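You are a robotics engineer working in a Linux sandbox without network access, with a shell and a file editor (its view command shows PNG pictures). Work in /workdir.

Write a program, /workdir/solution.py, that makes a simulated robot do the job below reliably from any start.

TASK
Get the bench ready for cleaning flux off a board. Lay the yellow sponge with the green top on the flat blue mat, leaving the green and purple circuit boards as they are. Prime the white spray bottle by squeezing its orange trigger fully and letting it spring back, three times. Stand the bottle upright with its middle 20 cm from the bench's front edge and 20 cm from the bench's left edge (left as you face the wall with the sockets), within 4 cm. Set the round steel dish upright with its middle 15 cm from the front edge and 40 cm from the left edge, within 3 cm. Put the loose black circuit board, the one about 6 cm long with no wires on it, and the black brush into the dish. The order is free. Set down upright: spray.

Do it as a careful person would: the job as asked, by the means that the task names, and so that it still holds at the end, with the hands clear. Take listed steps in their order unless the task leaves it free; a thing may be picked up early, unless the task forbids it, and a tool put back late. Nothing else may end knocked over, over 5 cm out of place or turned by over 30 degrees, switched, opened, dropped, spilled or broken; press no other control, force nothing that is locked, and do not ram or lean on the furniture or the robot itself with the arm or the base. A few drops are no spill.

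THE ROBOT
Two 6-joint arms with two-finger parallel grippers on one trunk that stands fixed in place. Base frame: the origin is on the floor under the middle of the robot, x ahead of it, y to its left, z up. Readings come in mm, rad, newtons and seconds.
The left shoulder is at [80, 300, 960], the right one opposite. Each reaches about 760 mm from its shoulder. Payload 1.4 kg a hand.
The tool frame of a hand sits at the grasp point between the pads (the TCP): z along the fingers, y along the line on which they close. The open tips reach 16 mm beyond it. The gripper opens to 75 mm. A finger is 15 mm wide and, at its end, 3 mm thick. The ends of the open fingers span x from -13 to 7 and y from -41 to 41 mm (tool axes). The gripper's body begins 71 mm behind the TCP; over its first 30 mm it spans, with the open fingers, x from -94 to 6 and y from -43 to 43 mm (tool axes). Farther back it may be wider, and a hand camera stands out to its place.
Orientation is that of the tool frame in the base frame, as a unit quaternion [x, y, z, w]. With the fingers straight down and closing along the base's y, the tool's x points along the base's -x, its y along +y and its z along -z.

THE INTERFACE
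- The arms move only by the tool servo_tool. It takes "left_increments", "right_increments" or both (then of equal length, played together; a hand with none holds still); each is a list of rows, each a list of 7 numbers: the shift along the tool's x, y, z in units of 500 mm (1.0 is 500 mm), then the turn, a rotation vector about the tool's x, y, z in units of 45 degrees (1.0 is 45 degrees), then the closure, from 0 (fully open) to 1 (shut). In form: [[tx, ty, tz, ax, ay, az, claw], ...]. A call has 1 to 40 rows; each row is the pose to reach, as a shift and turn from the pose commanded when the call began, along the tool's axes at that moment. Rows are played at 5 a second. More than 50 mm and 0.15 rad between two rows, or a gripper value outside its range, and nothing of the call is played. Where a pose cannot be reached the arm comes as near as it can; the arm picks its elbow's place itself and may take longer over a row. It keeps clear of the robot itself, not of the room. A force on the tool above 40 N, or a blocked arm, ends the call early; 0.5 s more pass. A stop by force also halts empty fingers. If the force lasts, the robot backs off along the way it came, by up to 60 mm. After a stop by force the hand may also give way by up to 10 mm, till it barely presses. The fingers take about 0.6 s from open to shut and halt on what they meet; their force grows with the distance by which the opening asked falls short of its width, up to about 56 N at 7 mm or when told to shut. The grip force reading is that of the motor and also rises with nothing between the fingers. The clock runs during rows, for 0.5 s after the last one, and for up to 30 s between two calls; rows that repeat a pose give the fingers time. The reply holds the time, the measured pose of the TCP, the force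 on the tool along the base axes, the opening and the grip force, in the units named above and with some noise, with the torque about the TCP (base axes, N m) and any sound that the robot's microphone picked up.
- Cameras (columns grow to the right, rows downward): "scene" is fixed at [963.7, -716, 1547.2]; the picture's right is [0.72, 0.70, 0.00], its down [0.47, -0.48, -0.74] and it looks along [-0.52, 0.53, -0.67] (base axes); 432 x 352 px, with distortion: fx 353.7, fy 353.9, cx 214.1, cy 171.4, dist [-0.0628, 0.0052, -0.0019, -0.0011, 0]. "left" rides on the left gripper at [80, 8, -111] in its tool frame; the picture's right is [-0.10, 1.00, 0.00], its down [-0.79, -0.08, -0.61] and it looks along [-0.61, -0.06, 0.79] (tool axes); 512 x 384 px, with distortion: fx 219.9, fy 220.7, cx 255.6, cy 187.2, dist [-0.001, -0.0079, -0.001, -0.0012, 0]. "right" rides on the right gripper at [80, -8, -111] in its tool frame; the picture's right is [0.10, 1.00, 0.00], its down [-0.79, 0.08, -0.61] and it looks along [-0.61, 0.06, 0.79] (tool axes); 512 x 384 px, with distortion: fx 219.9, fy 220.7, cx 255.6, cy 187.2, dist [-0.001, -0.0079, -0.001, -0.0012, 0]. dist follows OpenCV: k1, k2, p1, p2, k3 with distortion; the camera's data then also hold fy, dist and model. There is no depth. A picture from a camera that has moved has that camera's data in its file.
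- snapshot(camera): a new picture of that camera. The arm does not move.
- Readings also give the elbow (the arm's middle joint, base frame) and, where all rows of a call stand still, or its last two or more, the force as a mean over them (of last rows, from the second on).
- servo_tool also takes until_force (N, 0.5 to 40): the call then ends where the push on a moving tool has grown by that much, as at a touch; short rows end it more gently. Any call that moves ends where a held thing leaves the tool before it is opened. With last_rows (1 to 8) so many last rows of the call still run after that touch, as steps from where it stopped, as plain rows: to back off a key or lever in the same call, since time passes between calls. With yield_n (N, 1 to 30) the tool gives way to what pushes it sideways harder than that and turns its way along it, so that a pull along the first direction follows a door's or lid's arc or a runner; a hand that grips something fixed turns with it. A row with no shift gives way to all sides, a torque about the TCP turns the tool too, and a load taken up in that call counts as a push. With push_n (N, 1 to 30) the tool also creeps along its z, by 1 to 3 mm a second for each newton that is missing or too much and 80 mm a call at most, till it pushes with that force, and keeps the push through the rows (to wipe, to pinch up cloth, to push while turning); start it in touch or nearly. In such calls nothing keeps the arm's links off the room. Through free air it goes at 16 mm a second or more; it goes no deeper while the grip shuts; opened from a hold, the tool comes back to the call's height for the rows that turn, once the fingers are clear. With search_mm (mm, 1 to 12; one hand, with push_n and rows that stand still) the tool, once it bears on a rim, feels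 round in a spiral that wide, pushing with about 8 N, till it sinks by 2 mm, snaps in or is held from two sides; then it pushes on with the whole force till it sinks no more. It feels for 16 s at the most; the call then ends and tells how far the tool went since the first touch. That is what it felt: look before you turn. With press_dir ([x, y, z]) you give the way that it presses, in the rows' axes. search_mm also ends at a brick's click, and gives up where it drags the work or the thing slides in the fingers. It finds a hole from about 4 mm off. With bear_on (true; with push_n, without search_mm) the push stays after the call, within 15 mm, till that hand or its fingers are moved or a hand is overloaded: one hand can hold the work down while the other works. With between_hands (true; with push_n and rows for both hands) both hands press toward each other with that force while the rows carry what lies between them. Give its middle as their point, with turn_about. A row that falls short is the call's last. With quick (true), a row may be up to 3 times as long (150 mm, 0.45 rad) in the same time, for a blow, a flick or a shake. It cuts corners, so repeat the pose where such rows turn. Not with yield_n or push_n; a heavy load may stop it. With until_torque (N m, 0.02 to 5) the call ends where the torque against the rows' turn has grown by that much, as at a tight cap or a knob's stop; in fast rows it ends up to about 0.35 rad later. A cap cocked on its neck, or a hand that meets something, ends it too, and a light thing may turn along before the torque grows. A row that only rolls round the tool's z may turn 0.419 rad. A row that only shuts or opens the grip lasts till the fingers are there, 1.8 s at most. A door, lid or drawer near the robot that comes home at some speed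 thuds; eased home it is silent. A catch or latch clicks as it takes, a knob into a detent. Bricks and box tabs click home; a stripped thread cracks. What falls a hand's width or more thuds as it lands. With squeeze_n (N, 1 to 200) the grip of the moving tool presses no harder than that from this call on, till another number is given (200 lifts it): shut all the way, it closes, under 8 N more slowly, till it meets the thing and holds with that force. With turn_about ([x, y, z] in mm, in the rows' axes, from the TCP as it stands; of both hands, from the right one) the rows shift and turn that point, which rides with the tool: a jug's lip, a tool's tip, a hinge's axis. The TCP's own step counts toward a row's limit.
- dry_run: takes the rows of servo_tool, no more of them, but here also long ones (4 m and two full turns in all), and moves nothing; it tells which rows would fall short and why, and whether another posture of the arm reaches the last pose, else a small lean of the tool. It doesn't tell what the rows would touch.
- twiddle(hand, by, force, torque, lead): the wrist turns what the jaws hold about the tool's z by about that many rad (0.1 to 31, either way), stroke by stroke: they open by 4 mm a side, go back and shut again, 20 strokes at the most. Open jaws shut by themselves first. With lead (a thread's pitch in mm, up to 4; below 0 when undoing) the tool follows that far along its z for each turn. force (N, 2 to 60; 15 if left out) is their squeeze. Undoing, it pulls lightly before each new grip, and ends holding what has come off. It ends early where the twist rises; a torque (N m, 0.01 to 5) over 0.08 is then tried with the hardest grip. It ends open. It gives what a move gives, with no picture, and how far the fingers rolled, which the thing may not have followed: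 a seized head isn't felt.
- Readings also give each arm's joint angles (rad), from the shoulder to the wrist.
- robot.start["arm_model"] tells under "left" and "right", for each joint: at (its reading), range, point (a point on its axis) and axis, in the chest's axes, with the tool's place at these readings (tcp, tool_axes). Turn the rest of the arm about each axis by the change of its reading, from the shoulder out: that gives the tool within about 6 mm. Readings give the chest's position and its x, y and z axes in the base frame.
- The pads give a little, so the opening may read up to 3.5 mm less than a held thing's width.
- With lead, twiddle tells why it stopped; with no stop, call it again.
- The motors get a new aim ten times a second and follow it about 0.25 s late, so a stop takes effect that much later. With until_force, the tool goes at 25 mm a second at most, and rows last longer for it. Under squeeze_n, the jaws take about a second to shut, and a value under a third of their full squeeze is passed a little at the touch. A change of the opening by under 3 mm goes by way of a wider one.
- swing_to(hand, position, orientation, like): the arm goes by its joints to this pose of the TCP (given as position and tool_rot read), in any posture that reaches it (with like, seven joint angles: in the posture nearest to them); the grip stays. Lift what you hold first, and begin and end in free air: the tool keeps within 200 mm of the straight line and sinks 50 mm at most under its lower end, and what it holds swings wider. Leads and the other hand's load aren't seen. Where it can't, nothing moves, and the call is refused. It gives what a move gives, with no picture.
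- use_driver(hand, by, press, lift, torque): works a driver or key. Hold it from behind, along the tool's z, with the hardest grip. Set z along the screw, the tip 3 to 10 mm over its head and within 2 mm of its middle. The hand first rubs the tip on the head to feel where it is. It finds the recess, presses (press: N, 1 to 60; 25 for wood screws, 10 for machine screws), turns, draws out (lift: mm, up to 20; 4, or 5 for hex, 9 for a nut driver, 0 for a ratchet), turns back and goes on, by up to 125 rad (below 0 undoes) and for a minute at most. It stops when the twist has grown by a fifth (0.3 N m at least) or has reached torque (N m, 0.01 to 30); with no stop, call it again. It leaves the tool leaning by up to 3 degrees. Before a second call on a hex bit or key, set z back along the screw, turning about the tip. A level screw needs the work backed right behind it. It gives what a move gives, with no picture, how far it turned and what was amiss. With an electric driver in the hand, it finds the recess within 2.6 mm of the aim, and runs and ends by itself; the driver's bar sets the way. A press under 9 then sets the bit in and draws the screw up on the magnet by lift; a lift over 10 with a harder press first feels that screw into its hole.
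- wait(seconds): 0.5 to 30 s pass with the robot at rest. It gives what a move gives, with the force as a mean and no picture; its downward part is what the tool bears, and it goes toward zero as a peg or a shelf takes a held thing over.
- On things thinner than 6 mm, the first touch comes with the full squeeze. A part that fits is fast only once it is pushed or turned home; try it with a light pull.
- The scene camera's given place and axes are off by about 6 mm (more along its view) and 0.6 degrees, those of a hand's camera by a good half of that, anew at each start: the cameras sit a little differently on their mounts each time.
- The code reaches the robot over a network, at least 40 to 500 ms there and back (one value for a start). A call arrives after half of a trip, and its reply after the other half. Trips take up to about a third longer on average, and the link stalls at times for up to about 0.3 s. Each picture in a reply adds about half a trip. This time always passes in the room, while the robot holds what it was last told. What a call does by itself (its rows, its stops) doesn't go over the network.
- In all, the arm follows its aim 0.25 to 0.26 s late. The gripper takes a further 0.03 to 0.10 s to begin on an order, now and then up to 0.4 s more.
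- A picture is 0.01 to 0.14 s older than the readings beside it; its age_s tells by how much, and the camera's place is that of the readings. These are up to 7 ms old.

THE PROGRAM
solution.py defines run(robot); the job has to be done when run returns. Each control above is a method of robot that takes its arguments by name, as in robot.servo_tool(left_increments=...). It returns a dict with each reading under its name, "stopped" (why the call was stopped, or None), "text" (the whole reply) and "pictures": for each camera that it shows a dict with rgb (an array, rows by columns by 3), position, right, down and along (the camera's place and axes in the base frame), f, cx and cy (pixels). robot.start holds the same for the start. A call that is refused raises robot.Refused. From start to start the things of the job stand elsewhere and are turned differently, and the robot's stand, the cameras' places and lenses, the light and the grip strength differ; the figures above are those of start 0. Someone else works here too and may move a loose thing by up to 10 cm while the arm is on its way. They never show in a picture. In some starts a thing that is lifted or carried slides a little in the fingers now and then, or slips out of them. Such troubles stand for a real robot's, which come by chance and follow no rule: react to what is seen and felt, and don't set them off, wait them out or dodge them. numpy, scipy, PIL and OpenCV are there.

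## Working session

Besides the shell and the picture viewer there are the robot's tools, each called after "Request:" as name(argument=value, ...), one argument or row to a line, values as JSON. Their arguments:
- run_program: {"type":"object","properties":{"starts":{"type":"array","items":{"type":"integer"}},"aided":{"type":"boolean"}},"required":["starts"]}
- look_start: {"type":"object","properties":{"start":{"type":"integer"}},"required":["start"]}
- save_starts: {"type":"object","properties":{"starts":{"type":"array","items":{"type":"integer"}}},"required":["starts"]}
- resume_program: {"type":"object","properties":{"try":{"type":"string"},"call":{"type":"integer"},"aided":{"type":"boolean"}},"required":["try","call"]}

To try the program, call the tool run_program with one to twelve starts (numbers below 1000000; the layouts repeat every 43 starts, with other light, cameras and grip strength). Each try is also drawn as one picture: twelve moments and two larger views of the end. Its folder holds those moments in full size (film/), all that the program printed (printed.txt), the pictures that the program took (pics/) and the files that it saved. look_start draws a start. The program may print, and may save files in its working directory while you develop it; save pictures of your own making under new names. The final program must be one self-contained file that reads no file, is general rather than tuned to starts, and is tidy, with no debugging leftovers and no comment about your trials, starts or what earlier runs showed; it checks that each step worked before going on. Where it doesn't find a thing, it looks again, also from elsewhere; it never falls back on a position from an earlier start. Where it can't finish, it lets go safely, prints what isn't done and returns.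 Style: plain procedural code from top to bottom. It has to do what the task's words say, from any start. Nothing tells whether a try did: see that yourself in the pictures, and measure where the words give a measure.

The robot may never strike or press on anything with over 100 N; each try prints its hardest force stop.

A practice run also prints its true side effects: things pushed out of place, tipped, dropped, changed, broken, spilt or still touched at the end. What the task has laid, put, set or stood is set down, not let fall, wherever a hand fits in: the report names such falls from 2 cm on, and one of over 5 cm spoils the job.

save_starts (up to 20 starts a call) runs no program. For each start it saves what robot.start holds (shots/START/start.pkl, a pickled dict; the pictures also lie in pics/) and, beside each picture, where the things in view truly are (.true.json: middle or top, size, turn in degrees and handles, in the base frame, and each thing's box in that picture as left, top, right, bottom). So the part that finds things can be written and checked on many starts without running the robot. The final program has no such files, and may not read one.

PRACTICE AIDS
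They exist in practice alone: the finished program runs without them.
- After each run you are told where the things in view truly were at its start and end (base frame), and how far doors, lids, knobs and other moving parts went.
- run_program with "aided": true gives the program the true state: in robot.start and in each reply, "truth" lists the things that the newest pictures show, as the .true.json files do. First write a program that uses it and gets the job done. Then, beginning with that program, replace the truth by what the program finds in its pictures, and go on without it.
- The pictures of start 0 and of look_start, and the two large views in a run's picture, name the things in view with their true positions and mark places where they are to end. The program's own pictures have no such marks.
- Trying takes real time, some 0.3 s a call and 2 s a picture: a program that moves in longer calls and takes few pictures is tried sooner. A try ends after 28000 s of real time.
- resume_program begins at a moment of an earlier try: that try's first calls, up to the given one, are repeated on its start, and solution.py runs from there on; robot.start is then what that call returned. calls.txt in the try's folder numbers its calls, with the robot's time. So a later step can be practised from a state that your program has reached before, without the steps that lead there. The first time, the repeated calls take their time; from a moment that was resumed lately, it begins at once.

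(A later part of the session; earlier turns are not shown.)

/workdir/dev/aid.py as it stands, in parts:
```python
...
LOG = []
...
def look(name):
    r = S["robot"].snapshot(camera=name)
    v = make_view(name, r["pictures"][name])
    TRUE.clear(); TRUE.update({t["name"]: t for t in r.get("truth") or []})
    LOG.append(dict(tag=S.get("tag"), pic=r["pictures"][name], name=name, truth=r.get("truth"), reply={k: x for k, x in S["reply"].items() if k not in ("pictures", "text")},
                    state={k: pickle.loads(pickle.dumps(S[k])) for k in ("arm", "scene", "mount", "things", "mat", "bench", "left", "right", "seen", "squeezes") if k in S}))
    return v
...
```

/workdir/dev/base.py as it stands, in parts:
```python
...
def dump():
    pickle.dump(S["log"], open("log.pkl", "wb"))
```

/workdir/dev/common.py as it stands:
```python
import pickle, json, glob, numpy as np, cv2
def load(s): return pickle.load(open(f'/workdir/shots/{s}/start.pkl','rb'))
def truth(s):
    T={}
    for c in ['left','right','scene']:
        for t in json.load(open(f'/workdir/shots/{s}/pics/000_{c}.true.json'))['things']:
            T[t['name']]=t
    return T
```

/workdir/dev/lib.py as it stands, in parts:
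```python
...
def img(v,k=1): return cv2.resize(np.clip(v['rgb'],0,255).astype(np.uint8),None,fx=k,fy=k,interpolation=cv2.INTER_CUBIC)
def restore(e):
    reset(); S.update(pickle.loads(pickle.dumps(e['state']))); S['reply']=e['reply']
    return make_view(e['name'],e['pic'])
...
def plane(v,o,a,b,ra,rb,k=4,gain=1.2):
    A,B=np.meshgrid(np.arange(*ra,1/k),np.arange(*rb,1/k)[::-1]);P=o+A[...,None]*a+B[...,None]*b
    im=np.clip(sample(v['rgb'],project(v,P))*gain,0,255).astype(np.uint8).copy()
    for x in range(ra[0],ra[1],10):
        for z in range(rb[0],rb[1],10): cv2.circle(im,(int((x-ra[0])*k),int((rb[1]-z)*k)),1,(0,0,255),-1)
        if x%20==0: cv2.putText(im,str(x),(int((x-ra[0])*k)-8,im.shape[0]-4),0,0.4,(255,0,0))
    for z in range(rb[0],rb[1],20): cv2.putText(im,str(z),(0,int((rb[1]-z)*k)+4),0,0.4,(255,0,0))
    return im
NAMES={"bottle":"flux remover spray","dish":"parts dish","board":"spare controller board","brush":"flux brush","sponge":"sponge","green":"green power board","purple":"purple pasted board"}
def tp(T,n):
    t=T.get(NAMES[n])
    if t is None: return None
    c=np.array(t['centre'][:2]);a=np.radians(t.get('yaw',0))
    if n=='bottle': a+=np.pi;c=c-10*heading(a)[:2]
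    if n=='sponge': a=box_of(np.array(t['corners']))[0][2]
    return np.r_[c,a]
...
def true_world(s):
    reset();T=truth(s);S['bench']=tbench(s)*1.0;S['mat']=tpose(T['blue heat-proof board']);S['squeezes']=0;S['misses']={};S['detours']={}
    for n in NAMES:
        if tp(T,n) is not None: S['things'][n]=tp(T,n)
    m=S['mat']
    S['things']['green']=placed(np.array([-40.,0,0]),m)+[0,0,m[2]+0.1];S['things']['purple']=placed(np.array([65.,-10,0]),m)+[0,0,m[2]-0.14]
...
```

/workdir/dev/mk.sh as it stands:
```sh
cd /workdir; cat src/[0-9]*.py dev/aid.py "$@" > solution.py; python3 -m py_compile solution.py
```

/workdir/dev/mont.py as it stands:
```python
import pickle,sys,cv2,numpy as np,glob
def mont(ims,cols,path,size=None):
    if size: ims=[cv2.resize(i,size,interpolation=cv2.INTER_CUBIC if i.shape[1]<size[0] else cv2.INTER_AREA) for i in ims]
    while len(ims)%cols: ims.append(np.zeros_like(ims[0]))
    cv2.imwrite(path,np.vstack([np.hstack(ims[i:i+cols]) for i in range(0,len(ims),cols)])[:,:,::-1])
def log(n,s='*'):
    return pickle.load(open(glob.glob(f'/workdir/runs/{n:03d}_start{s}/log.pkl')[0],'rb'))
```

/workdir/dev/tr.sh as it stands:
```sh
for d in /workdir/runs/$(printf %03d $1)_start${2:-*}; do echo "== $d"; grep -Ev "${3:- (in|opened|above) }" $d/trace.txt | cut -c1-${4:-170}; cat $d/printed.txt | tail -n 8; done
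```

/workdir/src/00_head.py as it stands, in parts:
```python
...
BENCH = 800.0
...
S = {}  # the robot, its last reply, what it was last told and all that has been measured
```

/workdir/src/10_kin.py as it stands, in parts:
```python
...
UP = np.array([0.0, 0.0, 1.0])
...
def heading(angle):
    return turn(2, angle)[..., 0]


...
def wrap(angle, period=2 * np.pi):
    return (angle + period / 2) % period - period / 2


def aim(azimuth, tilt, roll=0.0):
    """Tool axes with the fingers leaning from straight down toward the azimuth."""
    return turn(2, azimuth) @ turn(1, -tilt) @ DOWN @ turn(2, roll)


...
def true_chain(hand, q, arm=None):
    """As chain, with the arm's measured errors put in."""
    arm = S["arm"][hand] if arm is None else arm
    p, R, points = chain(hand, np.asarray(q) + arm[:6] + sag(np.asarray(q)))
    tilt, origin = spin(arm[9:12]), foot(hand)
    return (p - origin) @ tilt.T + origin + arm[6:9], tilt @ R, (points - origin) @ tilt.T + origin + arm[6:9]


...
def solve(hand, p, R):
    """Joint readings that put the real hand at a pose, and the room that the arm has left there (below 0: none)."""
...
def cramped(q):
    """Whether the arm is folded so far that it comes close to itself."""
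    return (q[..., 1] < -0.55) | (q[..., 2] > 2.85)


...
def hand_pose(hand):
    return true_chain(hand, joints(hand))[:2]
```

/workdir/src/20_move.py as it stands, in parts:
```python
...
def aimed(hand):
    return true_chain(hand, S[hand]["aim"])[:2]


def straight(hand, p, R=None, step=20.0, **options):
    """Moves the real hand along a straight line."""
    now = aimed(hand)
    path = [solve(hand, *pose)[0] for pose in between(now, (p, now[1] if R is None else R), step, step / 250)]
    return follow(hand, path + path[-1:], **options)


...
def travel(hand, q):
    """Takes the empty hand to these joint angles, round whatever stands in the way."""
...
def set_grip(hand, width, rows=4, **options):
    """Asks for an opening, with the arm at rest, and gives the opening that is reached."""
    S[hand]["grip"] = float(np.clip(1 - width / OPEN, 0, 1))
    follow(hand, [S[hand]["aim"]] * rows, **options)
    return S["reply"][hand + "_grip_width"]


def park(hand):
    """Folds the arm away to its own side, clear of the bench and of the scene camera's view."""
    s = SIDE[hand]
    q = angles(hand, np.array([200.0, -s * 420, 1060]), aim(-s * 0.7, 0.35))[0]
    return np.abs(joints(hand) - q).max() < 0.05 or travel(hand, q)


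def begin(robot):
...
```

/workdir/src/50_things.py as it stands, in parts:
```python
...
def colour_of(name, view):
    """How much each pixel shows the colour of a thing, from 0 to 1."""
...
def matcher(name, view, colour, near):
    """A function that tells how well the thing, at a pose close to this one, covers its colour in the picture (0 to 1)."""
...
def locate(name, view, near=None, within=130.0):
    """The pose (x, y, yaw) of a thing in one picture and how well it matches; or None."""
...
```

```bash
sh /workdir/dev/tr.sh 11 '*' ' (in|opened|above|check|calibration) ' 120
```

```text
== /workdir/runs/011_start0
105 move sponge left 19 [507.2  60.8   0.8] [700.9  94.2   0.2] 5.68 0.87
122 hover sponge [ 2.3 -4.   0. ]
134 grip 51.00 4.50 [ 1.9 -0.3 -1.8]
141 carried True 47.90 [ 1.  -1.   1.5]
147 down [ 5.2 -1.8 -9.6] [ 2.8 -1.6  4.2]
162 move bottle left 14 [628.1 256.3   1. ] [571.4  97.6   1. ] 0.48 1.30
175 hover bottle [ 6.9 -5.9  0.2]
186 grip 32.00 56.30 [-0.2  0.6 -0.6]
196 carried True 32.00 [0. 0. 0.]
206 down [  7.8  -3.7 -10.1] [-0.7  0.3  1.9]
217 prime 0.00 left
231 hover bottle [-0.8 -1.  -0.1]
242 trigger 49.30 20.30 [20.] [-1.1 -1.8 -1.4]
243 trigger 54.90 7.30 [11.4]
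248 trigger 48.30 21.90 [20.] [ 0.3  0.7 -1.9]
250 trigger 58.30 9.40 [3.9]
255 trigger 47.60 21.30 [20.] [-0.   0.5 -2.8]
257 trigger 55.70 6.90 [8.4]
273 move dish left 85 [ 475.2 -200.2   -0. ] [524.8 -98.3   0. ] 0.01 0.30
290 hover dish [-3.4 -1.7  0. ]
301 grip 3.60 55.70 [ 3.3 -3.6 -1.3]
310 carried True 2.40 [ 1.1 -1.9  4.9]
320 down [ 0.1 -2.3  7.6] [-8.2  4.1  5.6]
338 move dish left 85 [503.2 -98.3   0. ] [524.8 -98.3   0. ] 0.00 0.30
354 hover dish [ 3.7 -6.9  0. ]
368 grip 5.20 55.70 [ 3.3 -1.4  1.4]
376 carried True 5.10 [-0.6  0.1 -2. ]
386 down [ 2.8 -2.6 -4.7] [-0.2 -1.1  2.6]
404 move board right 255 [ 608.5 -362.1    2.2] [506.8 -67.6   3.5] 0.85 0.55
413 hover board [-2.7  1.4  0. ]
426 grip 28.40 26.30 [-0.  -0.2 -3. ]
440 carried True 28.40 [-0.4  0.4 -0.8]
450 down [  4.6   1.7 -11.1] [-0.6  0.3  3.7]
472 move brush right 135 [ 520.8 -513.5    4. ] [517.  -98.    3.5] 0.47 0.40
478 hover brush [ 0.6 -2.9 -0. ]
491 grip 9.00 34.10 [ 0.2  1.3 -2.6]
503 carried True 8.90 [-0.5 -0.1  0.5]
508 down [ 1.4  0.4 -0.3] [1.4 0.8 4.2]
== /workdir/runs/011_start12
82 move sponge left 10 [362.4  74.5   0. ] [645.9 191.9   0.2] 5.18 0.55
97 hover sponge [ 1.5 -1.7  0. ]
108 grip 51.20 4.30 [ 0.3  0.7 -1.9]
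116 carried True 48.20 [ 0.9  0.6 -0.2]
125 down [  2.4   0.2 -10. ] [ 5.1 -1.2  3.7]
142 move bottle left 14 [517.  261.2   1.4] [527.8 197.4   1.3] 0.47 1.30
154 hover bottle [6.5 2.5 0. ]
166 grip 31.10 54.90 [ 0.1 -0.8  1.1]
175 carried True 30.90 [-2.  -1.1 -6.9]
184 down [ 6.5 -0.9 -6.3] [-0.5 -0.9  0.3]
193 prime 0.00 left
212 hover bottle [-0.5 -1.5 -0.1]
224 trigger 52.60 21.30 [20.] [-0.6 -3.6 -2.9]
226 trigger 56.50 10.20 [11.9]
239 prime 0.00 left
257 hover bottle [-1.   0.5 -0. ]
269 trigger 52.30 21.30 [20.] [-0.7 -2.4 -3. ]
271 trigger 56.60 9.70 [10.9]
285 prime 0.00 left
308 hover bottle [ 1.1 -0.5 -0. ]
320 trigger 52.60 21.70 [20.] [-0.  -3.1 -2.1]
322 trigger 56.40 10.00 [11.8]
348 move bottle left 14 [507.7 208.    1.8] [529.1 197.2   1.6] 0.52 1.30
362 hover bottle [6.4 4.8 0. ]
372 grip 31.40 54.90 [ 1.2 -0.5  1.8]
380 carried True 31.00 [ 0.3 -0.6 -2.3]
389 down [ 3.  -0.  -4.4] [-0.6 -0.4 -0.6]
400 prime 0.00 left
422 hover bottle [-1.2  0.4 -0.1]
432 trigger 51.70 21.90 [20.] [ 0.4 -1.5 -1.3]
433 trigger 56.00 9.70 [11.8]
458 prime 0.00 left
480 hover bottle [ 3.1  1.5 -0.1]
490 trigger 49.50 28.00 [20.] [ 0.1 -4.5 -0. ]
492 trigger 56.00 7.40 [9.4]
497 trigger 48.00 21.00 [20.] [ 0.9 -0.7 -1.1]
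498 trigger 55.70 6.60 [8.2]
504 trigger 47.70 21.00 [20.] [ 1.1 -1.3 -1.2]
505 trigger 55.80 6.20 [8.3]
526 move dish left 90 [ 471.1 -189.6    0.1] [478.6   2.4   0. ] 0.01 0.30
541 hover dish [ 2.3 -2.3  0. ]
553 grip 5.10 54.80 [ 1.4 -3.7  1.4]
563 carried True 5.30 [-0.6 -0.3  1.2]
569 down [ 1.5 -1.3 -3.3] [-1.   1.2  3. ]
581 move board right 78 [675.  -95.7   1.2] [499.3 -12.9   0.7] 2.29 0.80
590 hover board [-1.3  5.4 -0. ]
603 grip 28.50 26.50 [-0.6 -0.1 -1.3]
610 carried True 28.50 [-2.1 -0.3 -1.1]
620 down [ 3.8  2.8 -9.3] [-0.1  0.1  2.9]
655 move brush right 120 [ 454.6 -426.7    3.9] [480.5  10.1   3.8] 0.21 0.20
661 hover brush [ 0.9 -4.6  0. ]
670 grip 9.20 36.00 [-1.1  1.4 -1.9]
680 carried True 9.20 [ 0.2  0.9 -1.3]
689 down [ 0.4 -0.6  1.6] [1.1 0.2 4.1]
== /workdir/runs/011_start17
79 move sponge left 18 [532.9 211.4   0.2] [706.  199.4   0.2] 5.44 0.87
98 hover sponge [ 0.1 -1.7 -0. ]
110 grip 48.50 4.40 [ 1.7 -0.3 -1. ]
116 carried True 45.20 [0.8 0.4 1.2]
120 down [ 5.6 -1.2 -9.2] [-0.1 -0.2  4.5]
131 move bottle left 6 [426.9 339.5   3.1] [583.3 198.8   2.4] 1.08 0.80
150 hover bottle [ 1.1  2.7 -0. ]
161 grip 23.90 59.50 [-0.  -0.1 -1.3]
172 carried True 23.90 [ 0.4 -0.4  0.9]
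178 down [-0.6 -0.3 -7.1] [5.2 0.  2.6]
187 prime 0.00 left
201 hover bottle [6.7 6.2 0. ]
214 trigger 52.50 23.70 [20.] [ 1.5 -0.9 -2.6]
215 trigger 56.20 10.40 [12.5]
229 prime 0.00 left
242 hover bottle [3.4 2.1 0.1]
253 trigger 52.40 23.70 [20.] [ 1.3 -1.  -3.7]
254 trigger 56.80 10.00 [11.4]
268 prime 0.00 right
284 hover bottle [-0.6  3.8 -0.1]
297 trigger 50.50 22.40 [20.] [ 1.8 -0.4 -3.2]
299 trigger 56.50 7.00 [9.1]
315 move bottle left 10 [565.4 214.7   2.5] [578.5 197.5   1.3] 0.84 1.30
327 hover bottle [ 9.2 12.8  0. ]
338 grip 32.00 59.50 [ 0.2  0.2 -2.6]
348 carried True 32.00 [-0.5 -0.1 -3.8]
353 down [  3.4  -0.2 -10. ] [ 0.1  0.9 -2.6]
362 prime 0.00 left
378 hover bottle [ 9.7  0.6 -0. ]
388 trigger 52.10 23.30 [20.] [ 0.7 -0.6 -1.9]
389 trigger 55.80 9.70 [11.7]
410 prime 0.00 left
420 hover bottle [ 7.8  3.7 -0.1]
430 trigger 52.70 23.80 [20.] [-0.1 -0.8 -2.1]
432 trigger 56.50 10.90 [12.3]
453 prime 0.00 left
462 hover bottle [ 9.6  4.2 -0.1]
471 trigger 52.80 23.20 [20.] [ 1.4 -2.  -1.2]
472 trigger 56.40 10.80 [12.8]
486 move bottle left 14 [575.7 226.1   1.9] [578.5 197.5   1.3] 0.55 1.30
499 hover bottle [14.8 11.4  0.2]
511 grip 31.90 60.20 [ 1.3 -0.2 -1.8]
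519 carried True 32.30 [-3.5  0.7 -3.4]
523 down [ 4.5 -1.2 -9.2] [-0.2 -0.3 -0.9]
532 prime 0.00 left
545 hover bottle [ 7.7 -2.8 -0.1]
556 trigger 49.90 24.20 [20.] [ 0.1 -3.1 -0.4]
557 trigger 56.20 8.00 [9.3]
562 trigger 49.10 23.40 [20.] [ 0.3 -2.  -1.9]
563 trigger 55.80 6.80 [9.4]
568 trigger 48.50 23.20 [20.] [ 0.4 -1.2 -3.2]
569 trigger 56.20 6.80 [8.7]
== /workdir/runs/011_start2
102 move sponge left 33 [518.7  66.9   2.9] [649.5  93.6   3.3] 4.89 0.70
123 hover sponge [ 3.4 -2.2  0. ]
133 grip 48.90 4.90 [ 0.4 -0.5 -1.4]
138 carried True 45.80 [-0.2 -1.6  1.9]
148 down [ 3.9 -0.4 -9.8] [ 3.  -0.9  3. ]
161 move bottle right 14 [428.6 208.7   3.1] [523.6  97.1   1.6] 0.84 1.30
178 hover bottle [-2.1 14.9  0.1]
189 grip 31.60 56.10 [1.6 1.3 1.3]
202 carried True 31.70 [-1.1 -1.3 -6.3]
212 down [ 1.5  0.2 -5.5] [-0.2  1.7 -1.1]
226 prime 0.00 left
242 hover bottle [12.2  0.8 -0. ]
252 trigger 52.40 21.90 [20.] [ 0.6 -2.  -2.9]
254 trigger 56.00 10.90 [13.]
269 prime 0.00 left
286 hover bottle [ 9.8  1.2 -0. ]
297 trigger 52.80 20.50 [20.] [ 1.5 -1.3 -0.7]
299 trigger 55.70 10.60 [13.7]
314 prime 0.00 left
330 hover bottle [ 9.7  1.3 -0. ]
344 trigger 52.60 22.10 [20.] [ 1.6 -1.9 -2.9]
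346 trigger 56.50 10.50 [12.3]
360 prime 0.00 left
374 hover bottle [9.5 1.6 0. ]
388 trigger 52.70 21.10 [20.] [ 2.7 -1.3 -1.1]
389 trigger 56.50 9.50 [11.9]
403 prime 0.00 right
419 hover bottle [ 5.8  7.4 -0.2]
434 trigger 48.80 21.30 [20.] [ 1.7 -0.7 -2.9]
436 trigger 55.90 6.80 [8.8]
441 trigger 48.30 21.50 [20.] [ 0.   0.8 -4.1]
443 trigger 55.10 7.10 [9.7]
448 trigger 47.40 21.80 [20.] [-0.6  1.5 -4.4]
450 trigger 55.60 6.30 [8.1]
463 move bottle left 6 [508.2 129.6   2.1] [526.1  97.8   2.1] 0.04 0.80
483 hover bottle [ 1.8  2.2 -0. ]
497 grip 24.00 56.00 [-0.   0.2 -1.3]
504 carried True 23.90 [-1.1  0.1  0. ]
508 down [ 0.6 -1.3 -6.8] [ 5.4 -0.8  2.1]
519 move dish left 85 [ 451.  -206.7   -0. ] [474.1 -98.    0. ] 0.00 0.30
536 hover dish [ 5.8 -3.   0. ]
549 grip 4.60 56.00 [ 2.6 -2.9  0.7]
556 carried True 4.30 [-0.8  1.4 -1.8]
563 down [ 2.5 -2.3 -5.4] [ 0.6 -0.2  1.5]
580 move board right 255 [ 628.4 -191.9    2.8] [452.  -67.5   3.5] 0.86 0.55
589 hover board [-64.  -14.2   0.1]
595 move board right 240 [ 559.9 -203.6    2.9] [452.1 -67.6   3.5] 0.60 0.40
604 hover board [-0.5 -1.6  0. ]
613 grip 28.80 26.80 [-1.4 -0.4 -2.7]
621 carried True 28.80 [-1.7 -1.2  1.3]
627 down [ 1.1  1.4 -9.5] [ 0.5 -0.1  5.3]
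== /workdir/runs/011_start24
90 move bottle right 4 [550.3 159.4   0.2] [ 584.4 -352.     0. ] 5.74 1.40
118 hover bottle [32.6  5.8  0. ]
129 move bottle right 23 [549.8 160.1   0.2] [ 584.4 -352.     5.8] 6.13 1.50
147 hover bottle [-2.   9.4 -0.2]
160 grip 32.20 58.40 [ 0.3 -0.   0.2]
177 carried True 32.20 [-2.2  0.3 -4.1]
186 down [0.7 1.6 1.6] [-1.3 -0.3  3.3]
210 move sponge left 39 [534.1  27.5   2.1] [691.9  95.1   3.3] 5.68 0.87
220 hover sponge [ 1.2 -2.4 -0. ]
232 grip 48.10 5.30 [ 1.9 -0.2 -1.3]
244 carried True 48.10 [ 1.4 -0.5  2. ]
254 down [  8.8  -3.8 -11.1] [ 6.6 -3.3  3. ]
277 move bottle right 3 [ 584.4 -352.     5.8] [567.8  98.5   1. ] 0.35 1.20
286 not seen bottle
305 move bottle right 2 [ 584.4 -352.     5.8] [566.8  99.3   0.8] 0.40 1.00
315 not seen bottle
334 move bottle right 3 [ 584.4 -352.     5.8] [567.8  98.5   1. ] 0.85 1.20
343 not seen bottle
361 move bottle right 2 [ 584.4 -352.     5.8] [566.8  99.3   0.8] 0.90 1.00
371 not seen bottle
390 move bottle right 4 [ 584.4 -352.     5.8] [567.8  98.5   1. ] 0.91 1.40
399 not seen bottle
418 move bottle right 22 [ 584.4 -352.     5.8] [570.3 107.9   4.7] 1.04 1.30
428 not seen bottle
445 move bottle right 23 [ 584.4 -352.     5.8] [570.3 107.9   4.7] 1.04 1.50
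454 not seen bottle
471 move bottle right 25 [ 584.4 -352.     5.8] [570.3 107.9   4.7] 1.19 1.50
481 not seen bottle
== /workdir/runs/011_start7
106 move bottle right 19 [441.  296.7   5. ] [ 582.7 -160.5    4.7] 6.08 1.50
135 hover bottle [ 3.3 -0.7 -0. ]
144 grip 32.60 58.70 [-0.5  0.8  1.1]
160 carried True 32.20 [ -2.5  -3.7 -10.2]
170 down [ 5.5  0.9 -7.8] [-0.6  0.3  0.5]
182 move sponge left 40 [445.9 126.7   1.4] [634.2  82.6   1.9] 3.29 0.87
193 hover sponge [ 0.8 -6.5  0. ]
208 grip 53.50 4.50 [-1.6  0.6 -2.6]
214 carried True 50.10 [-1.1  1.4  0.7]
224 down [  5.   -2.3 -10.4] [-1.2  1.2  3.7]
236 move sponge left 39 [634.2  82.6   1.9] [621.7 334.6   2.1] 5.13 0.87
250 hover sponge [ 2.5 -1.5  0. ]
264 grip 53.60 4.50 [ 0.9 -1.5 -1.4]
273 carried True 50.40 [-1.1  0.3  1.4]
283 down [  0.4  -1.4 -12.6] [2.7 1.8 4.2]
294 move sponge left 39 [621.1 338.    2.1] [630.2  78.6   2.1] 3.50 0.87
304 hover sponge [  2.3 -10.1  -0. ]
318 grip 53.70 4.30 [ 0.7 -0.3 -0.9]
327 carried True 50.30 [ 1.9 -0.4  1.2]
333 down [  1.5  -0.9 -10. ] [0.1 0.9 4.4]
344 move bottle left 23 [ 597.5 -149.3    4.7] [533.2 209.2   4.5] 0.79 1.50
363 hover bottle [ 2.6  0.8 -0. ]
373 grip 32.20 58.50 [-0.1 -0.2 -1.1]
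388 carried True 32.20 [ 0.4  1.4 -7.6]
395 down [  2.3  -0.6 -11.9] [-0.7  0.2 -0.7]
406 move bottle right 9 [476.5 245.9   4.3] [533.2 209.2   4.5] 0.48 1.40
430 hover bottle [ 4.  11.6  0. ]
441 grip 23.70 59.20 [-0.1  0.4 -0.2]
450 carried True 23.60 [  2.   -0.7 -12.1]
459 down [ 0.8  0.3 -1.9] [-0.1  0.4  4.7]
474 prime 0.00 left
492 hover bottle [ 6.3 -2.3  0.1]
508 trigger 52.50 22.90 [20.] [ 1.7  1.  -1.8]
510 trigger 56.20 10.60 [12.9]
529 prime 0.00 left
542 hover bottle [ 5.5 -1.4  0.1]
555 trigger 51.80 22.70 [20.] [ 0.2  0.8 -4. ]
557 trigger 58.70 7.00 [5.6]
570 prime 0.00 left
585 hover bottle [ 2.5 -0.1  0. ]
596 trigger 52.80 22.90 [20.] [1.8 1.2 0.5]
598 trigger 56.20 10.60 [13.]
611 move bottle right 8 [511.8 194.6   3.9] [ 582.7 -160.5    3.7] 4.93 1.20
636 hover bottle [ 1.9  3.1 -0. ]
647 grip 23.90 59.00 [ 1.2 -0.7  1.9]
659 carried True 23.90 [-3.6 -2.6 -9.9]
669 down [ 4.4  0.3 -4.2] [-0.5 -0.5 -0.2]
691 move bottle right 9 [ 594.7 -161.9    3.5] [533.2 209.2   4.5] 0.60 1.40
715 hover bottle [7.3 6.5 0.1]
727 grip 24.10 58.80 [ 0.2 -0.2 -0. ]
741 carried True 24.00 [0. 0. 0.]
751 down [ 2.1  1.4 -7. ] [4.5 4.9 2. ]
```

```bash
cd /workdir/dev; cat > hist.py <<'E'
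from lib import *
NAMES['mat']='blue heat-proof board'
n,s=int(sys.argv[1]),int(sys.argv[2]);L=log(n,s);last={}
for i,e in enumerate(L):
    T={t['name']:t for t in e['truth'] or []};out=''
    for k in sys.argv[3:] or NAMES:
        t=T.get(NAMES[k])
        if t:
            x=np.r_[t['centre'],t.get('yaw',0),t.get('tilt',0)]
            if k in last and np.abs(x-last[k]).max()>2.5: out+=f" {k}{x.astype(int).tolist()}"
            if k not in last or np.abs(x-last[k]).max()>2.5: last[k]=x
    if out: print(i,f"{e['reply']['t']:.0f}",e['tag'],e['name'],out.replace(', ',','))
E
python3 hist.py 11 7 | head -24; echo; python3 hist.py 11 24 | head; echo; python3 hist.py 11 0 dish brush bottle;  echo; python3 hist.py 11 2 dish bottle
cat > t3.py <<'E'
from lib import *
L=log(11,0);M=log(11,12)
ims=[img(restore(e)) for e in L if e['tag'] in('held brush','left brush')]+[img(restore(e)) for e in L if e['tag']=='inside'][-1:]+[img(restore(e)) for e in M if e['tag']=='inside'][-3:]
mont(ims,3,'a.png')
E
python3 t3.py
```

```text
24 160 held bottle right  bottle[582,-169,914,87,6] green[690,116,809,-83,0] purple[683,11,806,-97,0] mat[692,76,802,-89,0]
25 176 left bottle right  bottle[596,-160,912,88,0]
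28 214 held sponge left  sponge[631,88,842,0,0]
29 230 left sponge left  sponge[635,83,820,0,0]
32 273 held sponge left  sponge[618,332,834,0,0]
33 289 left sponge left  sponge[619,332,816,0,0]
36 327 held sponge left  sponge[629,83,853,0,0]
37 338 left sponge left  sponge[624,82,820,0,0]
41 388 held bottle left  bottle[536,195,922,74,6]
42 402 left bottle left  bottle[469,224,914,64,5]
43 406 review scene  bottle[471,234,912,64,0]
46 450 held bottle right  bottle[528,201,914,75,1]
51 504 priming left  bottle[537,200,914,73,5]
52 529 review scene  bottle[525,198,912,68,0]
55 551 priming left  bottle[535,194,914,66,5]
56 570 review scene  bottle[510,190,912,45,0]
59 592 priming left  bottle[518,181,914,44,6]
60 611 review scene  bottle[503,185,912,41,0]
63 659 held bottle right  bottle[562,-166,914,29,2]
64 675 left bottle right  bottle[586,-161,912,29,0]
69 741 held bottle right  bottle[524,197,914,76,3]
70 758 left bottle right  bottle[532,204,912,75,0]

27 177 held bottle right  bottle[601,-348,924,143,5] board[568,-351,806,-39,0] sponge[544,23,816,0,0]
28 193 left bottle right  bottle[730,-236,830,107,88] board[571,-353,806,-39,0]
33 244 held sponge left  sponge[697,90,852,0,0]
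34 259 left sponge left  sponge[704,87,820,0,0]

28 196 held bottle left  bottle[585,102,914,-121,8]
29 213 left bottle left  bottle[571,107,912,-120,0]
33 237 priming left  bottle[583,100,914,-118,7]
34 273 review scene  bottle[579,115,912,-127,0]
36 310 held dish left  dish[514,-110,825,131,6]
37 326 left dish left  dish[509,-103,821,128,0]
40 376 held dish left  dish[517,-99,830,123,3]
41 392 left dish left  dish[521,-101,821,124,0]
50 503 held brush right  brush[520,-101,865,-160,6]
51 515 left brush right  brush[521,-101,837,-158,19]

28 202 held bottle right  bottle[541,106,918,-86,4]
29 218 left bottle right  bottle[540,106,912,-80,0]
33 249 priming left  bottle[548,107,913,-78,4]
34 269 review scene  bottle[537,110,912,-71,0]
37 293 priming left  bottle[547,113,914,-69,6]
38 314 review scene  bottle[530,118,912,-62,0]
41 341 priming left  bottle[537,122,913,-60,4]
42 360 review scene  bottle[526,123,912,-56,0]
45 384 priming left  bottle[533,127,914,-54,5]
46 403 review scene  bottle[521,125,912,-49,0]
49 430 priming right  bottle[530,132,914,-46,6]
50 463 review scene  bottle[508,135,912,-57,0]
53 504 held bottle left  bottle[526,104,927,-61,1]
54 514 left bottle left  bottle[531,102,912,-60,0]
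57 556 held dish left  dish[467,-95,830,126,3]
58 569 left dish left  dish[470,-100,821,127,0]
```

View /workdir/dev/a.png

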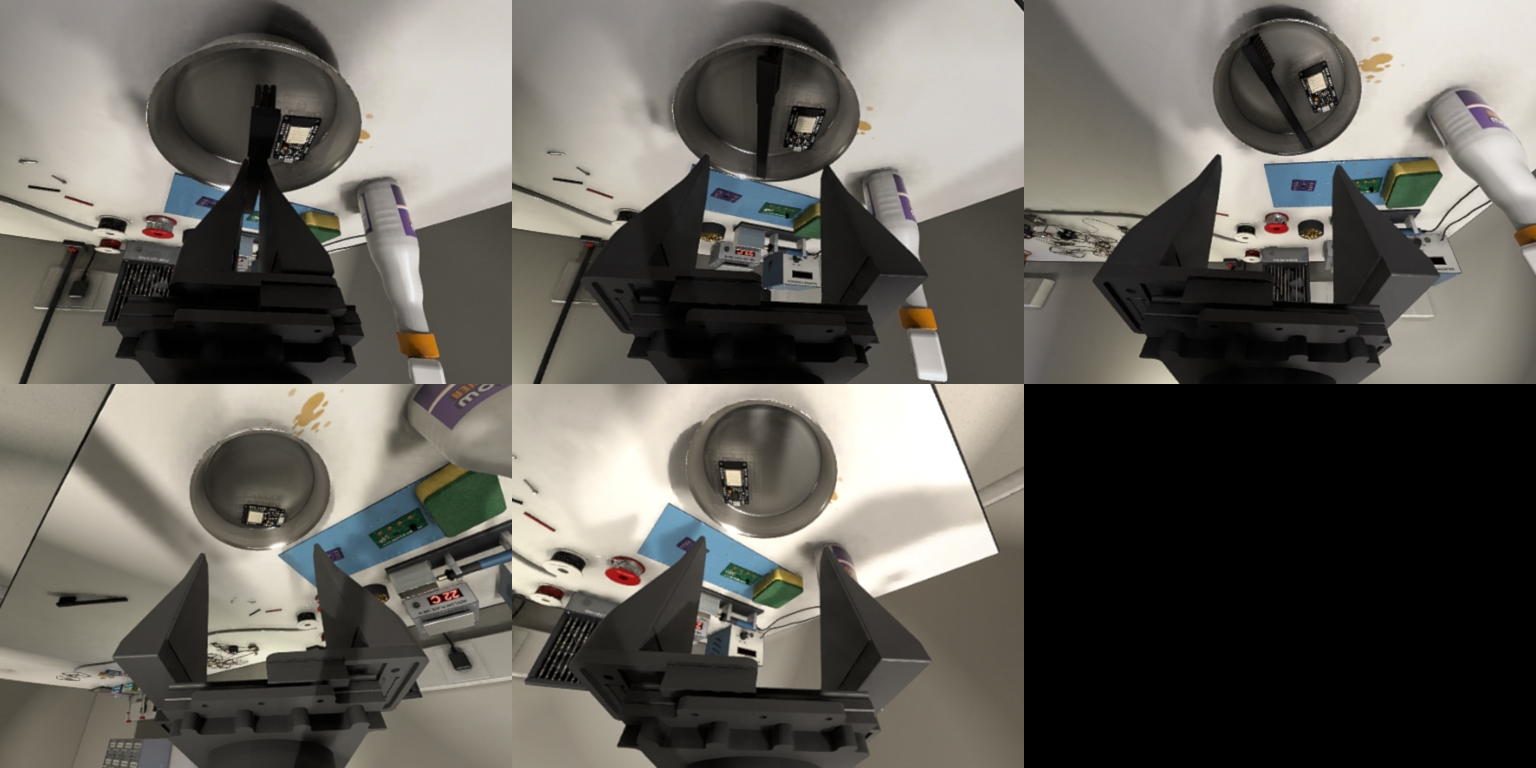

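```bash
cd /workdir/dev; cat > t3.py <<'E'
from lib import *
L=log(11,7);M=log(11,0)
ims=[img(restore(e))[:300,106:406] for e in (L[40],L[41],L[42],M[28],M[33])]
v=restore(M[32]);T={t['name']:t for t in M[32]['truth']};b=tp(T,'bottle');print(b,S['things']['bottle'])
f=locate('bottle',v,b)[0];print(f)
ims.append(cv2.resize(plane(v,np.r_[f[:2],BENCH],heading(f[2]),UP,(-60,70),(100,230),k=4),(300,300),interpolation=cv2.INTER_AREA))
mont(ims,3,'a.png',(450,450))
E
python3 t3.py
cat > e5.py <<'E'

def run(robot):
    begin(robot)
    R = aim(-1.2, 1.45); p = np.array([330., 40, 1180])
    print(travel("left", solve("left", p, R)[0]))
    pl, Rl = hand_pose("left")
    place, axes = S["mount"]["right"]
    sight = axes @ [0, -0.4, 1] / np.hypot(0.4, 1)
    spot = pl + Rl @ [-20, 0, -25]
    for az, tilt, d in ((0.4, 1.3, 230), (0.7, 1.5, 230), (1.0, 1.3, 260)):
        R = aim(az, tilt); eye = spot - d * (R @ sight)
        q, room = solve("right", eye - R @ place, R)
        print(q, room)
        if room > 0 and travel("right", q): look("right")
    look("scene")
    pickle.dump(LOG, open("log.pkl", "wb"))
E
cat > t4b.py <<'E'
from lib import *
class Rb: pass
r=Rb();r.start=load(0);begin(r)
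place, axes = S["mount"]["right"];sight = axes @ [0, -0.4, 1] / np.hypot(0.4, 1)
best=[]
rng=np.random.default_rng(0)
for k in range(40000):
    Rl=aim(rng.uniform(-1.5,0),rng.uniform(.6,1.6));pl=rng.uniform([300,-100,1080],[600,200,1250]);ql,room=solve('left',pl,Rl)
    if room<10 or cramped(ql): continue
    R=aim(rng.uniform(0,1.5),rng.uniform(.6,2));spot=pl+Rl@[-20,0,-25];eye=spot-220*(R@sight);q,room=solve('right',eye-R@place,R)
    if room<10 or cramped(q) or (eye-R@place)[2]<1050: continue
    best.append((abs((R@sight)@Rl[:,1]),ql.round(3).tolist(),q.round(3).tolist(),pl,eye-R@place))
for b in sorted(best,key=lambda b:-b[0])[:3]: print(b)
E
python3 t4b.py
```

```text
[566.    98.34   1.05] [563.09  97.88   1.2 ]
[561.88  97.16   1.07]
(np.float64(0.9999838819317307), [0.344, -0.053, 1.106, 1.402, 1.559, -0.004], [0.927, 0.145, 1.031, 0.649, 1.31, -0.059], array([ 345.78,  194.18, 1180.92]), array([ 311.31,  110.37, 1259.53]))
(np.float64(0.9999215102458109), [0.906, 0.587, 0.825, 0.731, 2.132, 0.363], [-0.068, 0.135, 1.19, 1.154, 0.356, -0.895], array([ 464.46,  -97.81, 1115.62]), array([ 425.05, -181.08, 1191.77]))
(np.float64(0.999886015505291), [0.662, 0.488, 1.023, 0.513, 1.545, 0.001], [0.221, -0.143, 1.638, 0.375, 0.954, -0.187], array([ 513.64,  -61.15, 1116.09]), array([ 442.98, -121.31, 1190.49]))
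```

View /workdir/dev/a.png

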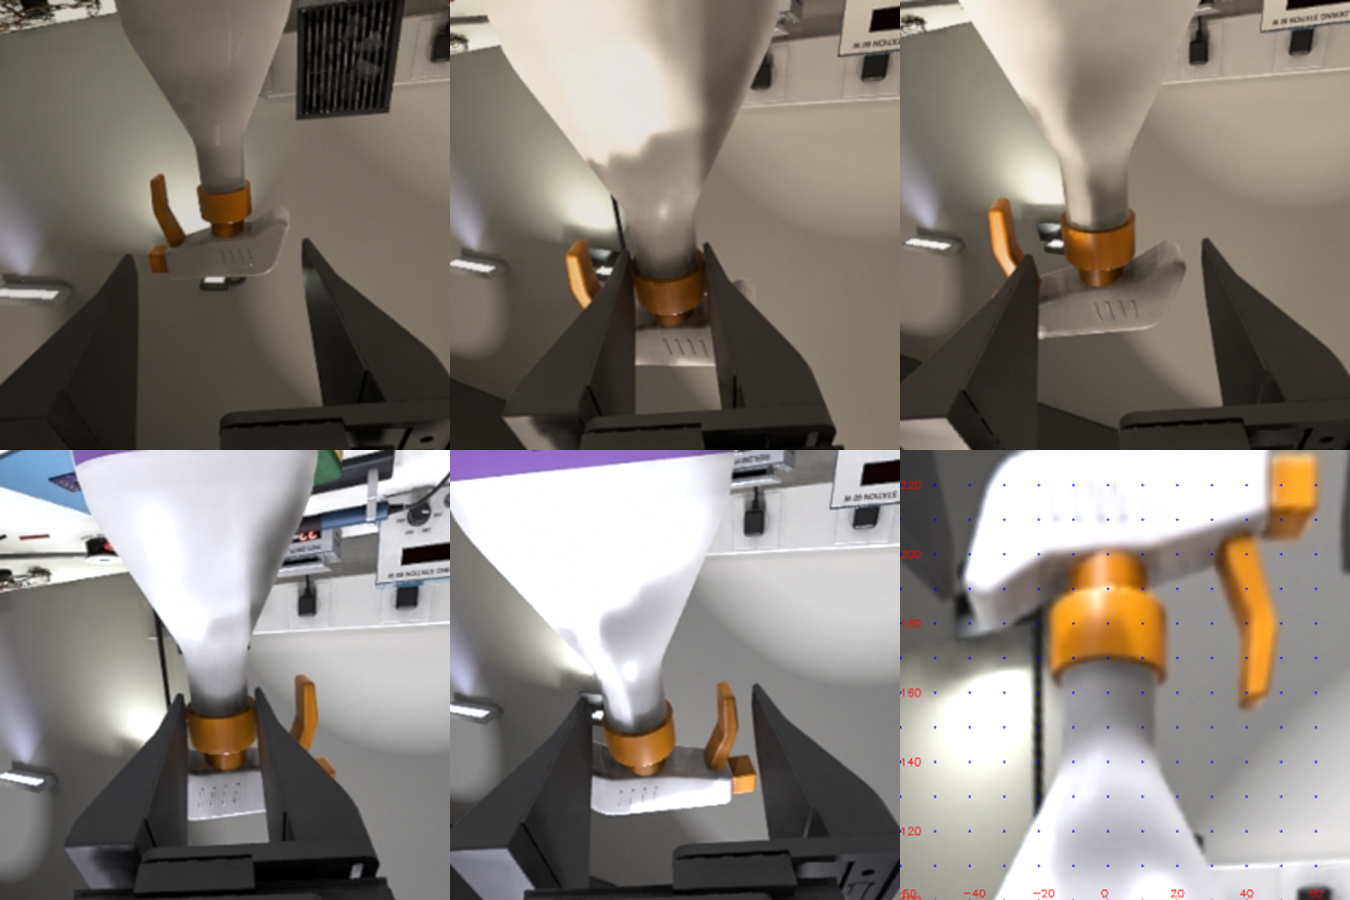

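```bash
cd /workdir; cat > dev/e5.py <<'E'

def run(robot):
    begin(robot)
    park("right")
    travel("left", np.array([0.662, 0.488, 1.023, 0.513, 1.545, 0.001]))
    travel("right", np.array([0.221, -0.143, 1.638, 0.375, 0.954, -0.187]))
    look("right"); look("left")
    p, R = aimed("right")
    straight("right", p - 40 * R[:, 2] + [0, 0, 30], R); look("right")
    set_grip("left", 0, 3); look("right"); look("left")
    pickle.dump(LOG, open("log.pkl", "wb"))
E
sh dev/mk.sh dev/e5.py
```

```text
(no output)
```

Request:
run_program(
  starts=[0],
)

```text
start 0: the program ran to its end; ended at 18 s after 10 calls; force stops 0; side effects: none; picture: runs/012_start0/film.png
truly, at the start (base frame, mm): sponge middle [513.0, 57.0, 816.0]; blue heat-proof board middle [725.0, -20.0, 802.0], turned -90.0 degrees; flux remover spray middle [636.0, 261.0, 912.0], turned -128.0 degrees; flux remover spray trigger middle [655.0, 285.0, 980.0], turned to -0.0 degrees (shut 0.0, open 20.0); bench left corner top [550.0, 70.0, 800.0], turned -90.0 degrees; parts dish middle [473.0, -199.0, 821.0], turned 140.0 degrees; spare controller board middle [611.0, -364.0, 806.0], turned -51.0 degrees; flux brush middle [524.0, -516.0, 805.0], turned -134.0 degrees
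truly, at the end (base frame, mm): sponge middle [513.0, 57.0, 816.0]; blue heat-proof board middle [725.0, -20.0, 802.0], turned -90.0 degrees; flux remover spray middle [636.0, 261.0, 912.0], turned -128.0 degrees; flux remover spray trigger middle [655.0, 285.0, 980.0], turned to -0.0 degrees (shut 0.0, open 20.0); bench left corner top [550.0, 70.0, 800.0], turned -90.0 degrees; parts dish middle [473.0, -199.0, 821.0], turned 140.0 degrees; spare controller board middle [611.0, -364.0, 806.0], turned -51.0 degrees; flux brush middle [524.0, -516.0, 805.0], turned -134.0 degrees; purple pasted board middle [715.0, -85.0, 806.0], turned -98.0 degrees; green power board middle [725.0, 20.0, 809.0], turned -84.0 degrees
truly, parts that move: flux remover spray trigger turns from 0 (shut) to 20 (open) degrees: -0 at the start, -0 to -0 on the way, -0 at the end
```

```bash
cd /workdir/dev; cat > t3.py <<'E'
from lib import *
L=log(12,0);ims=[]
for e in (L[0],L[3]):
    v=restore(e);p,R=hand_pose('left');w=e['reply']['left_grip_width']/2
    side=np.sign((v['place']-p)@R[:,1])
    ims.append(plane(v,p+side*(w+3)*R[:,1],R[:,2],-R[:,0],(-110,40),(-30,120),k=4,gain=2.5))
v=restore(L[4]);p,R=hand_pose('left')
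ims.append(plane(v,p+6*R[:,0],R[:,2],R[:,1],(-110,40),(-70,80),k=4,gain=2.5))
mont(ims,3,'a.png',(520,520))
E
python3 t3.py
```

```text
(no output)
```

View /workdir/dev/a.png

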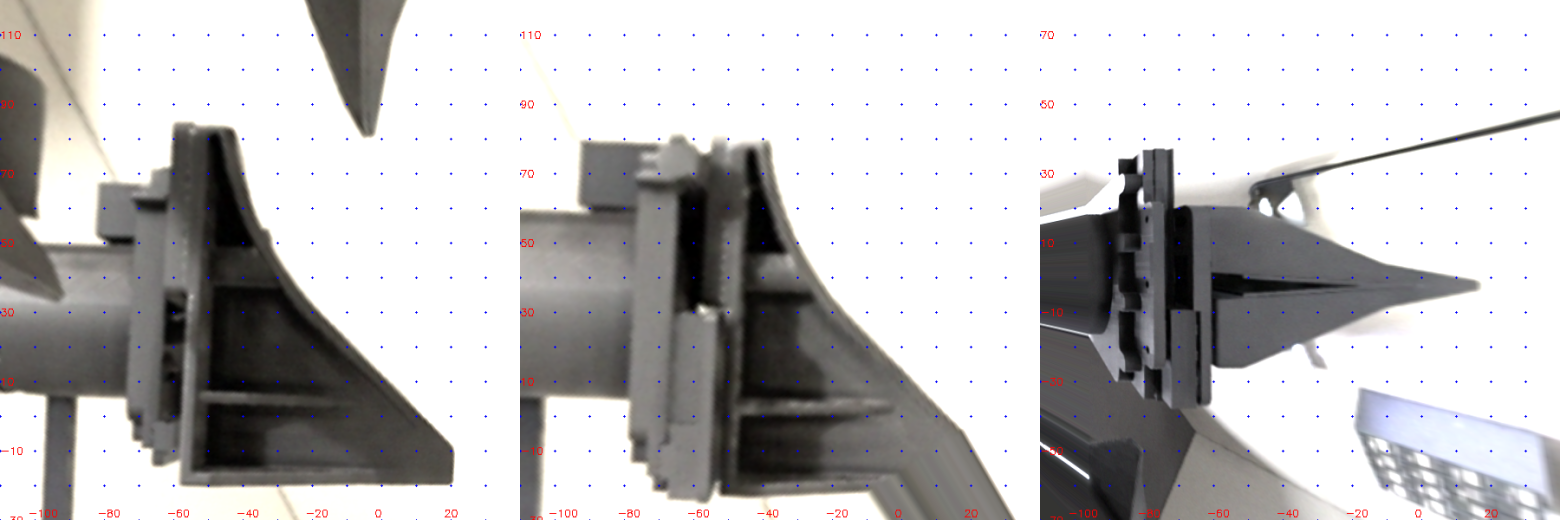

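```bash
cd /workdir/dev; cat > t3.py <<'E'
from lib import *
def lowered(v,dz): return dict(v,place=v['place']-dz*UP)
for s in (0,2,7,12,17,24):
    L=log(11,s);n=0
    for a,b in zip(L,L[1:]):
        if a['name']==b['name']!='scene' and a['tag']==b['tag'] and a['tag'] in('bottle','priming','sponge'):
            ta,tb=[tp({t['name']:t for t in e['truth']},'bottle') for e in (a,b)]
            if ta is None or tb is None or np.abs(ta-tb).max()>0.01: continue
            vs=[restore(a),restore(b)];p,R,_=true_chain(b['name'],vs[1]['q']);f=R[:,2]*[1,1,0];f/=np.linalg.norm(f);l=np.cross(UP,f)
            E=lambda x:np.r_[(x-ta)[:2]@f[:2],(x-ta)[:2]@l[:2],np.degrees(wrap(x[2]-ta[2]))].round(1)
            fs=[locate('bottle',v,ta,30) for v in vs]
            if None in fs: continue
            ms=[]
            for v in vs:
                ms.append((v,matcher('bottle',v,colour_of('bottle',v),fs[0][0]),v['place'].copy()))
            def tot(x,which):
                r=0
                for k in which:
                    v,m,pl=ms[k];v['place']=pl-x[3]*UP;r+=m(x[:3])
                return -r
            out=''
            for which in ((0,1),(1,)):
                x0=np.r_[fs[0][0],0];r=minimize(tot,x0,args=(which,),method='Nelder-Mead',options={'initial_simplex':x0+np.vstack([np.zeros(4),np.diag([3,3,.1,2])]),'maxfev':250})
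                out+=f' {E(r.x[:3])} dz{r.x[3]:.1f}'
            print(s,a['name'][0],a['tag'][:3],f't{np.arccos(-R[2,2]):.1f} side{abs(np.sin(np.arctan2(f[1],f[0])-ta[2])):.1f}',E(fs[0][0]),E(fs[1][0]),'|',out,flush=True);n+=1
            if n>3: break
E
python3 t3.py
```

```text
0 l bot t1.3 side1.0 [-3.  -1.4  4.3] [ 5.  -3.5 16.4] |  [-1.5 -2.   5. ] dz-0.4 [ 6.2 -3.2 12.3] dz1.2
0 l pri t1.5 side1.0 [-3.8 -1.3  7. ] [-3.9 -2.7  1.8] |  [-3.9 -2.1  2.1] dz-0.3 [-0.9 -2.8  2.6] dz1.3
2 r bot t1.3 side1.0 [1.4 9.2 0.4] [16.   9.6  6.1] |  [ 3.9  8.3 -0.6] dz-2.6 [ 7.2  9.3 -2.3] dz-1.2
2 l pri t1.5 side1.0 [-6.5  3.4  4.9] [6.4 1.1 2.6] |  [-2.6  2.6  0.6] dz-3.4 [ 0.1  1.1 -0.1] dz-2.4
2 l pri t1.5 side1.0 [-7.   4.9  4. ] [2.4 1.7 2.1] |  [-3.2  3.7 -0.8] dz-2.6 [-1.2  1.8 -0.4] dz-1.4
2 l pri t1.5 side1.0 [-7.3  6.4  4.1] [2.5 2.6 1.8] |  [-3.   4.4  0.2] dz-2.9 [-2.5  2.8  0.1] dz-1.6
7 r spo t1.5 side1.0 [ 0.4  1.6 -1.5] [ 3.1  0.3 -0.8] |  [ 0.   0.7 -1.9] dz-0.5 [ 3.3  0.3 -1.7] dz0.2
7 l bot t1.5 side1.0 [ 4.2 -1.2 -0.8] [ 7.6  0.8 -2.7] |  [ 3.7  0.4 -1.1] dz-0.3 [18.9 -0.5 -6.7] dz6.2
7 r bot t1.4 side0.0 [ 0.8  0.1 -1.8] [-14.1   3.  167.1] |  [ 2.3  0.7 -0.9] dz-1.4 [11.4  1.9  0.3] dz0.1
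7 l pri t1.5 side1.0 [ 1.8  0.6 -2.8] [7.4 0.7 1.3] |  [ 4.2  1.1 -0.4] dz-1.7 [7.3 0.  0.2] dz-0.4
12 l bot t1.3 side1.0 [0.3 0.7 0.8] [7.6 3.1 5.6] |  [1.4 1.4 4.3] dz-0.4 [4.1 3.1 1.8] dz-0.0
12 l pri t1.5 side1.0 [1.  0.5 1.4] [ 1.2 -0.5 -2.7] |  [-0.1  0.  -2.1] dz-0.3 [ 3.7 -0.5 -1.3] dz1.4
12 l pri t1.5 side1.0 [ 1.2 -0.3  2.2] [ 0.7 -0.5 -0.8] |  [ 1.2 -0.3  0.5] dz-0.2 [ 2.  -0.4 -0.2] dz0.5
12 l pri t1.5 side1.0 [0.6 0.  6.2] [ 0.9  0.3 -0. ] |  [1.3 0.2 2.5] dz-0.4 [3.7 0.5 0.6] dz1.7
17 l bot t0.8 side0.0 [-3.9  0.9  1.1] [-2.4  3.8  0.6] |  [-1.1  3.8 -0.1] dz-4.3 [13.5  3.7  0.3] dz-11.8
17 l pri t1.5 side1.0 [-0.5  3.4 -2.1] [9.6 3.6 1.4] |  [ 3.3  3.  -1. ] dz-3.1 [ 3.9  3.7 -0.8] dz-2.3
17 l pri t1.5 side1.0 [2.4 4.1 0.2] [4.4 2.8 0.1] |  [3.9 3.2 0.3] dz-1.5 [ 3.4  2.7 -1.4] dz0.4
17 r pri t1.5 side1.0 [4.  4.  7.1] [7.5 6.2 3.5] |  [6.1 4.7 7.4] dz-1.6 [7.7 6.4 2. ] dz0.8
24 r spo t1.4 side0.1 [-7.2  3.4  4.5] [29.2  2.   4. ] |  [-6.9  2.8  4.6] dz-1.4 [-0.8  1.8  3.7] dz-2.3
24 r spo t1.5 side1.0 [1.4 7.4 3.9] [10.2  8.8 -3.7] |  [2.1 8.1 2.8] dz-0.9 [ 9.6  9.  -5.8] dz0.4
```

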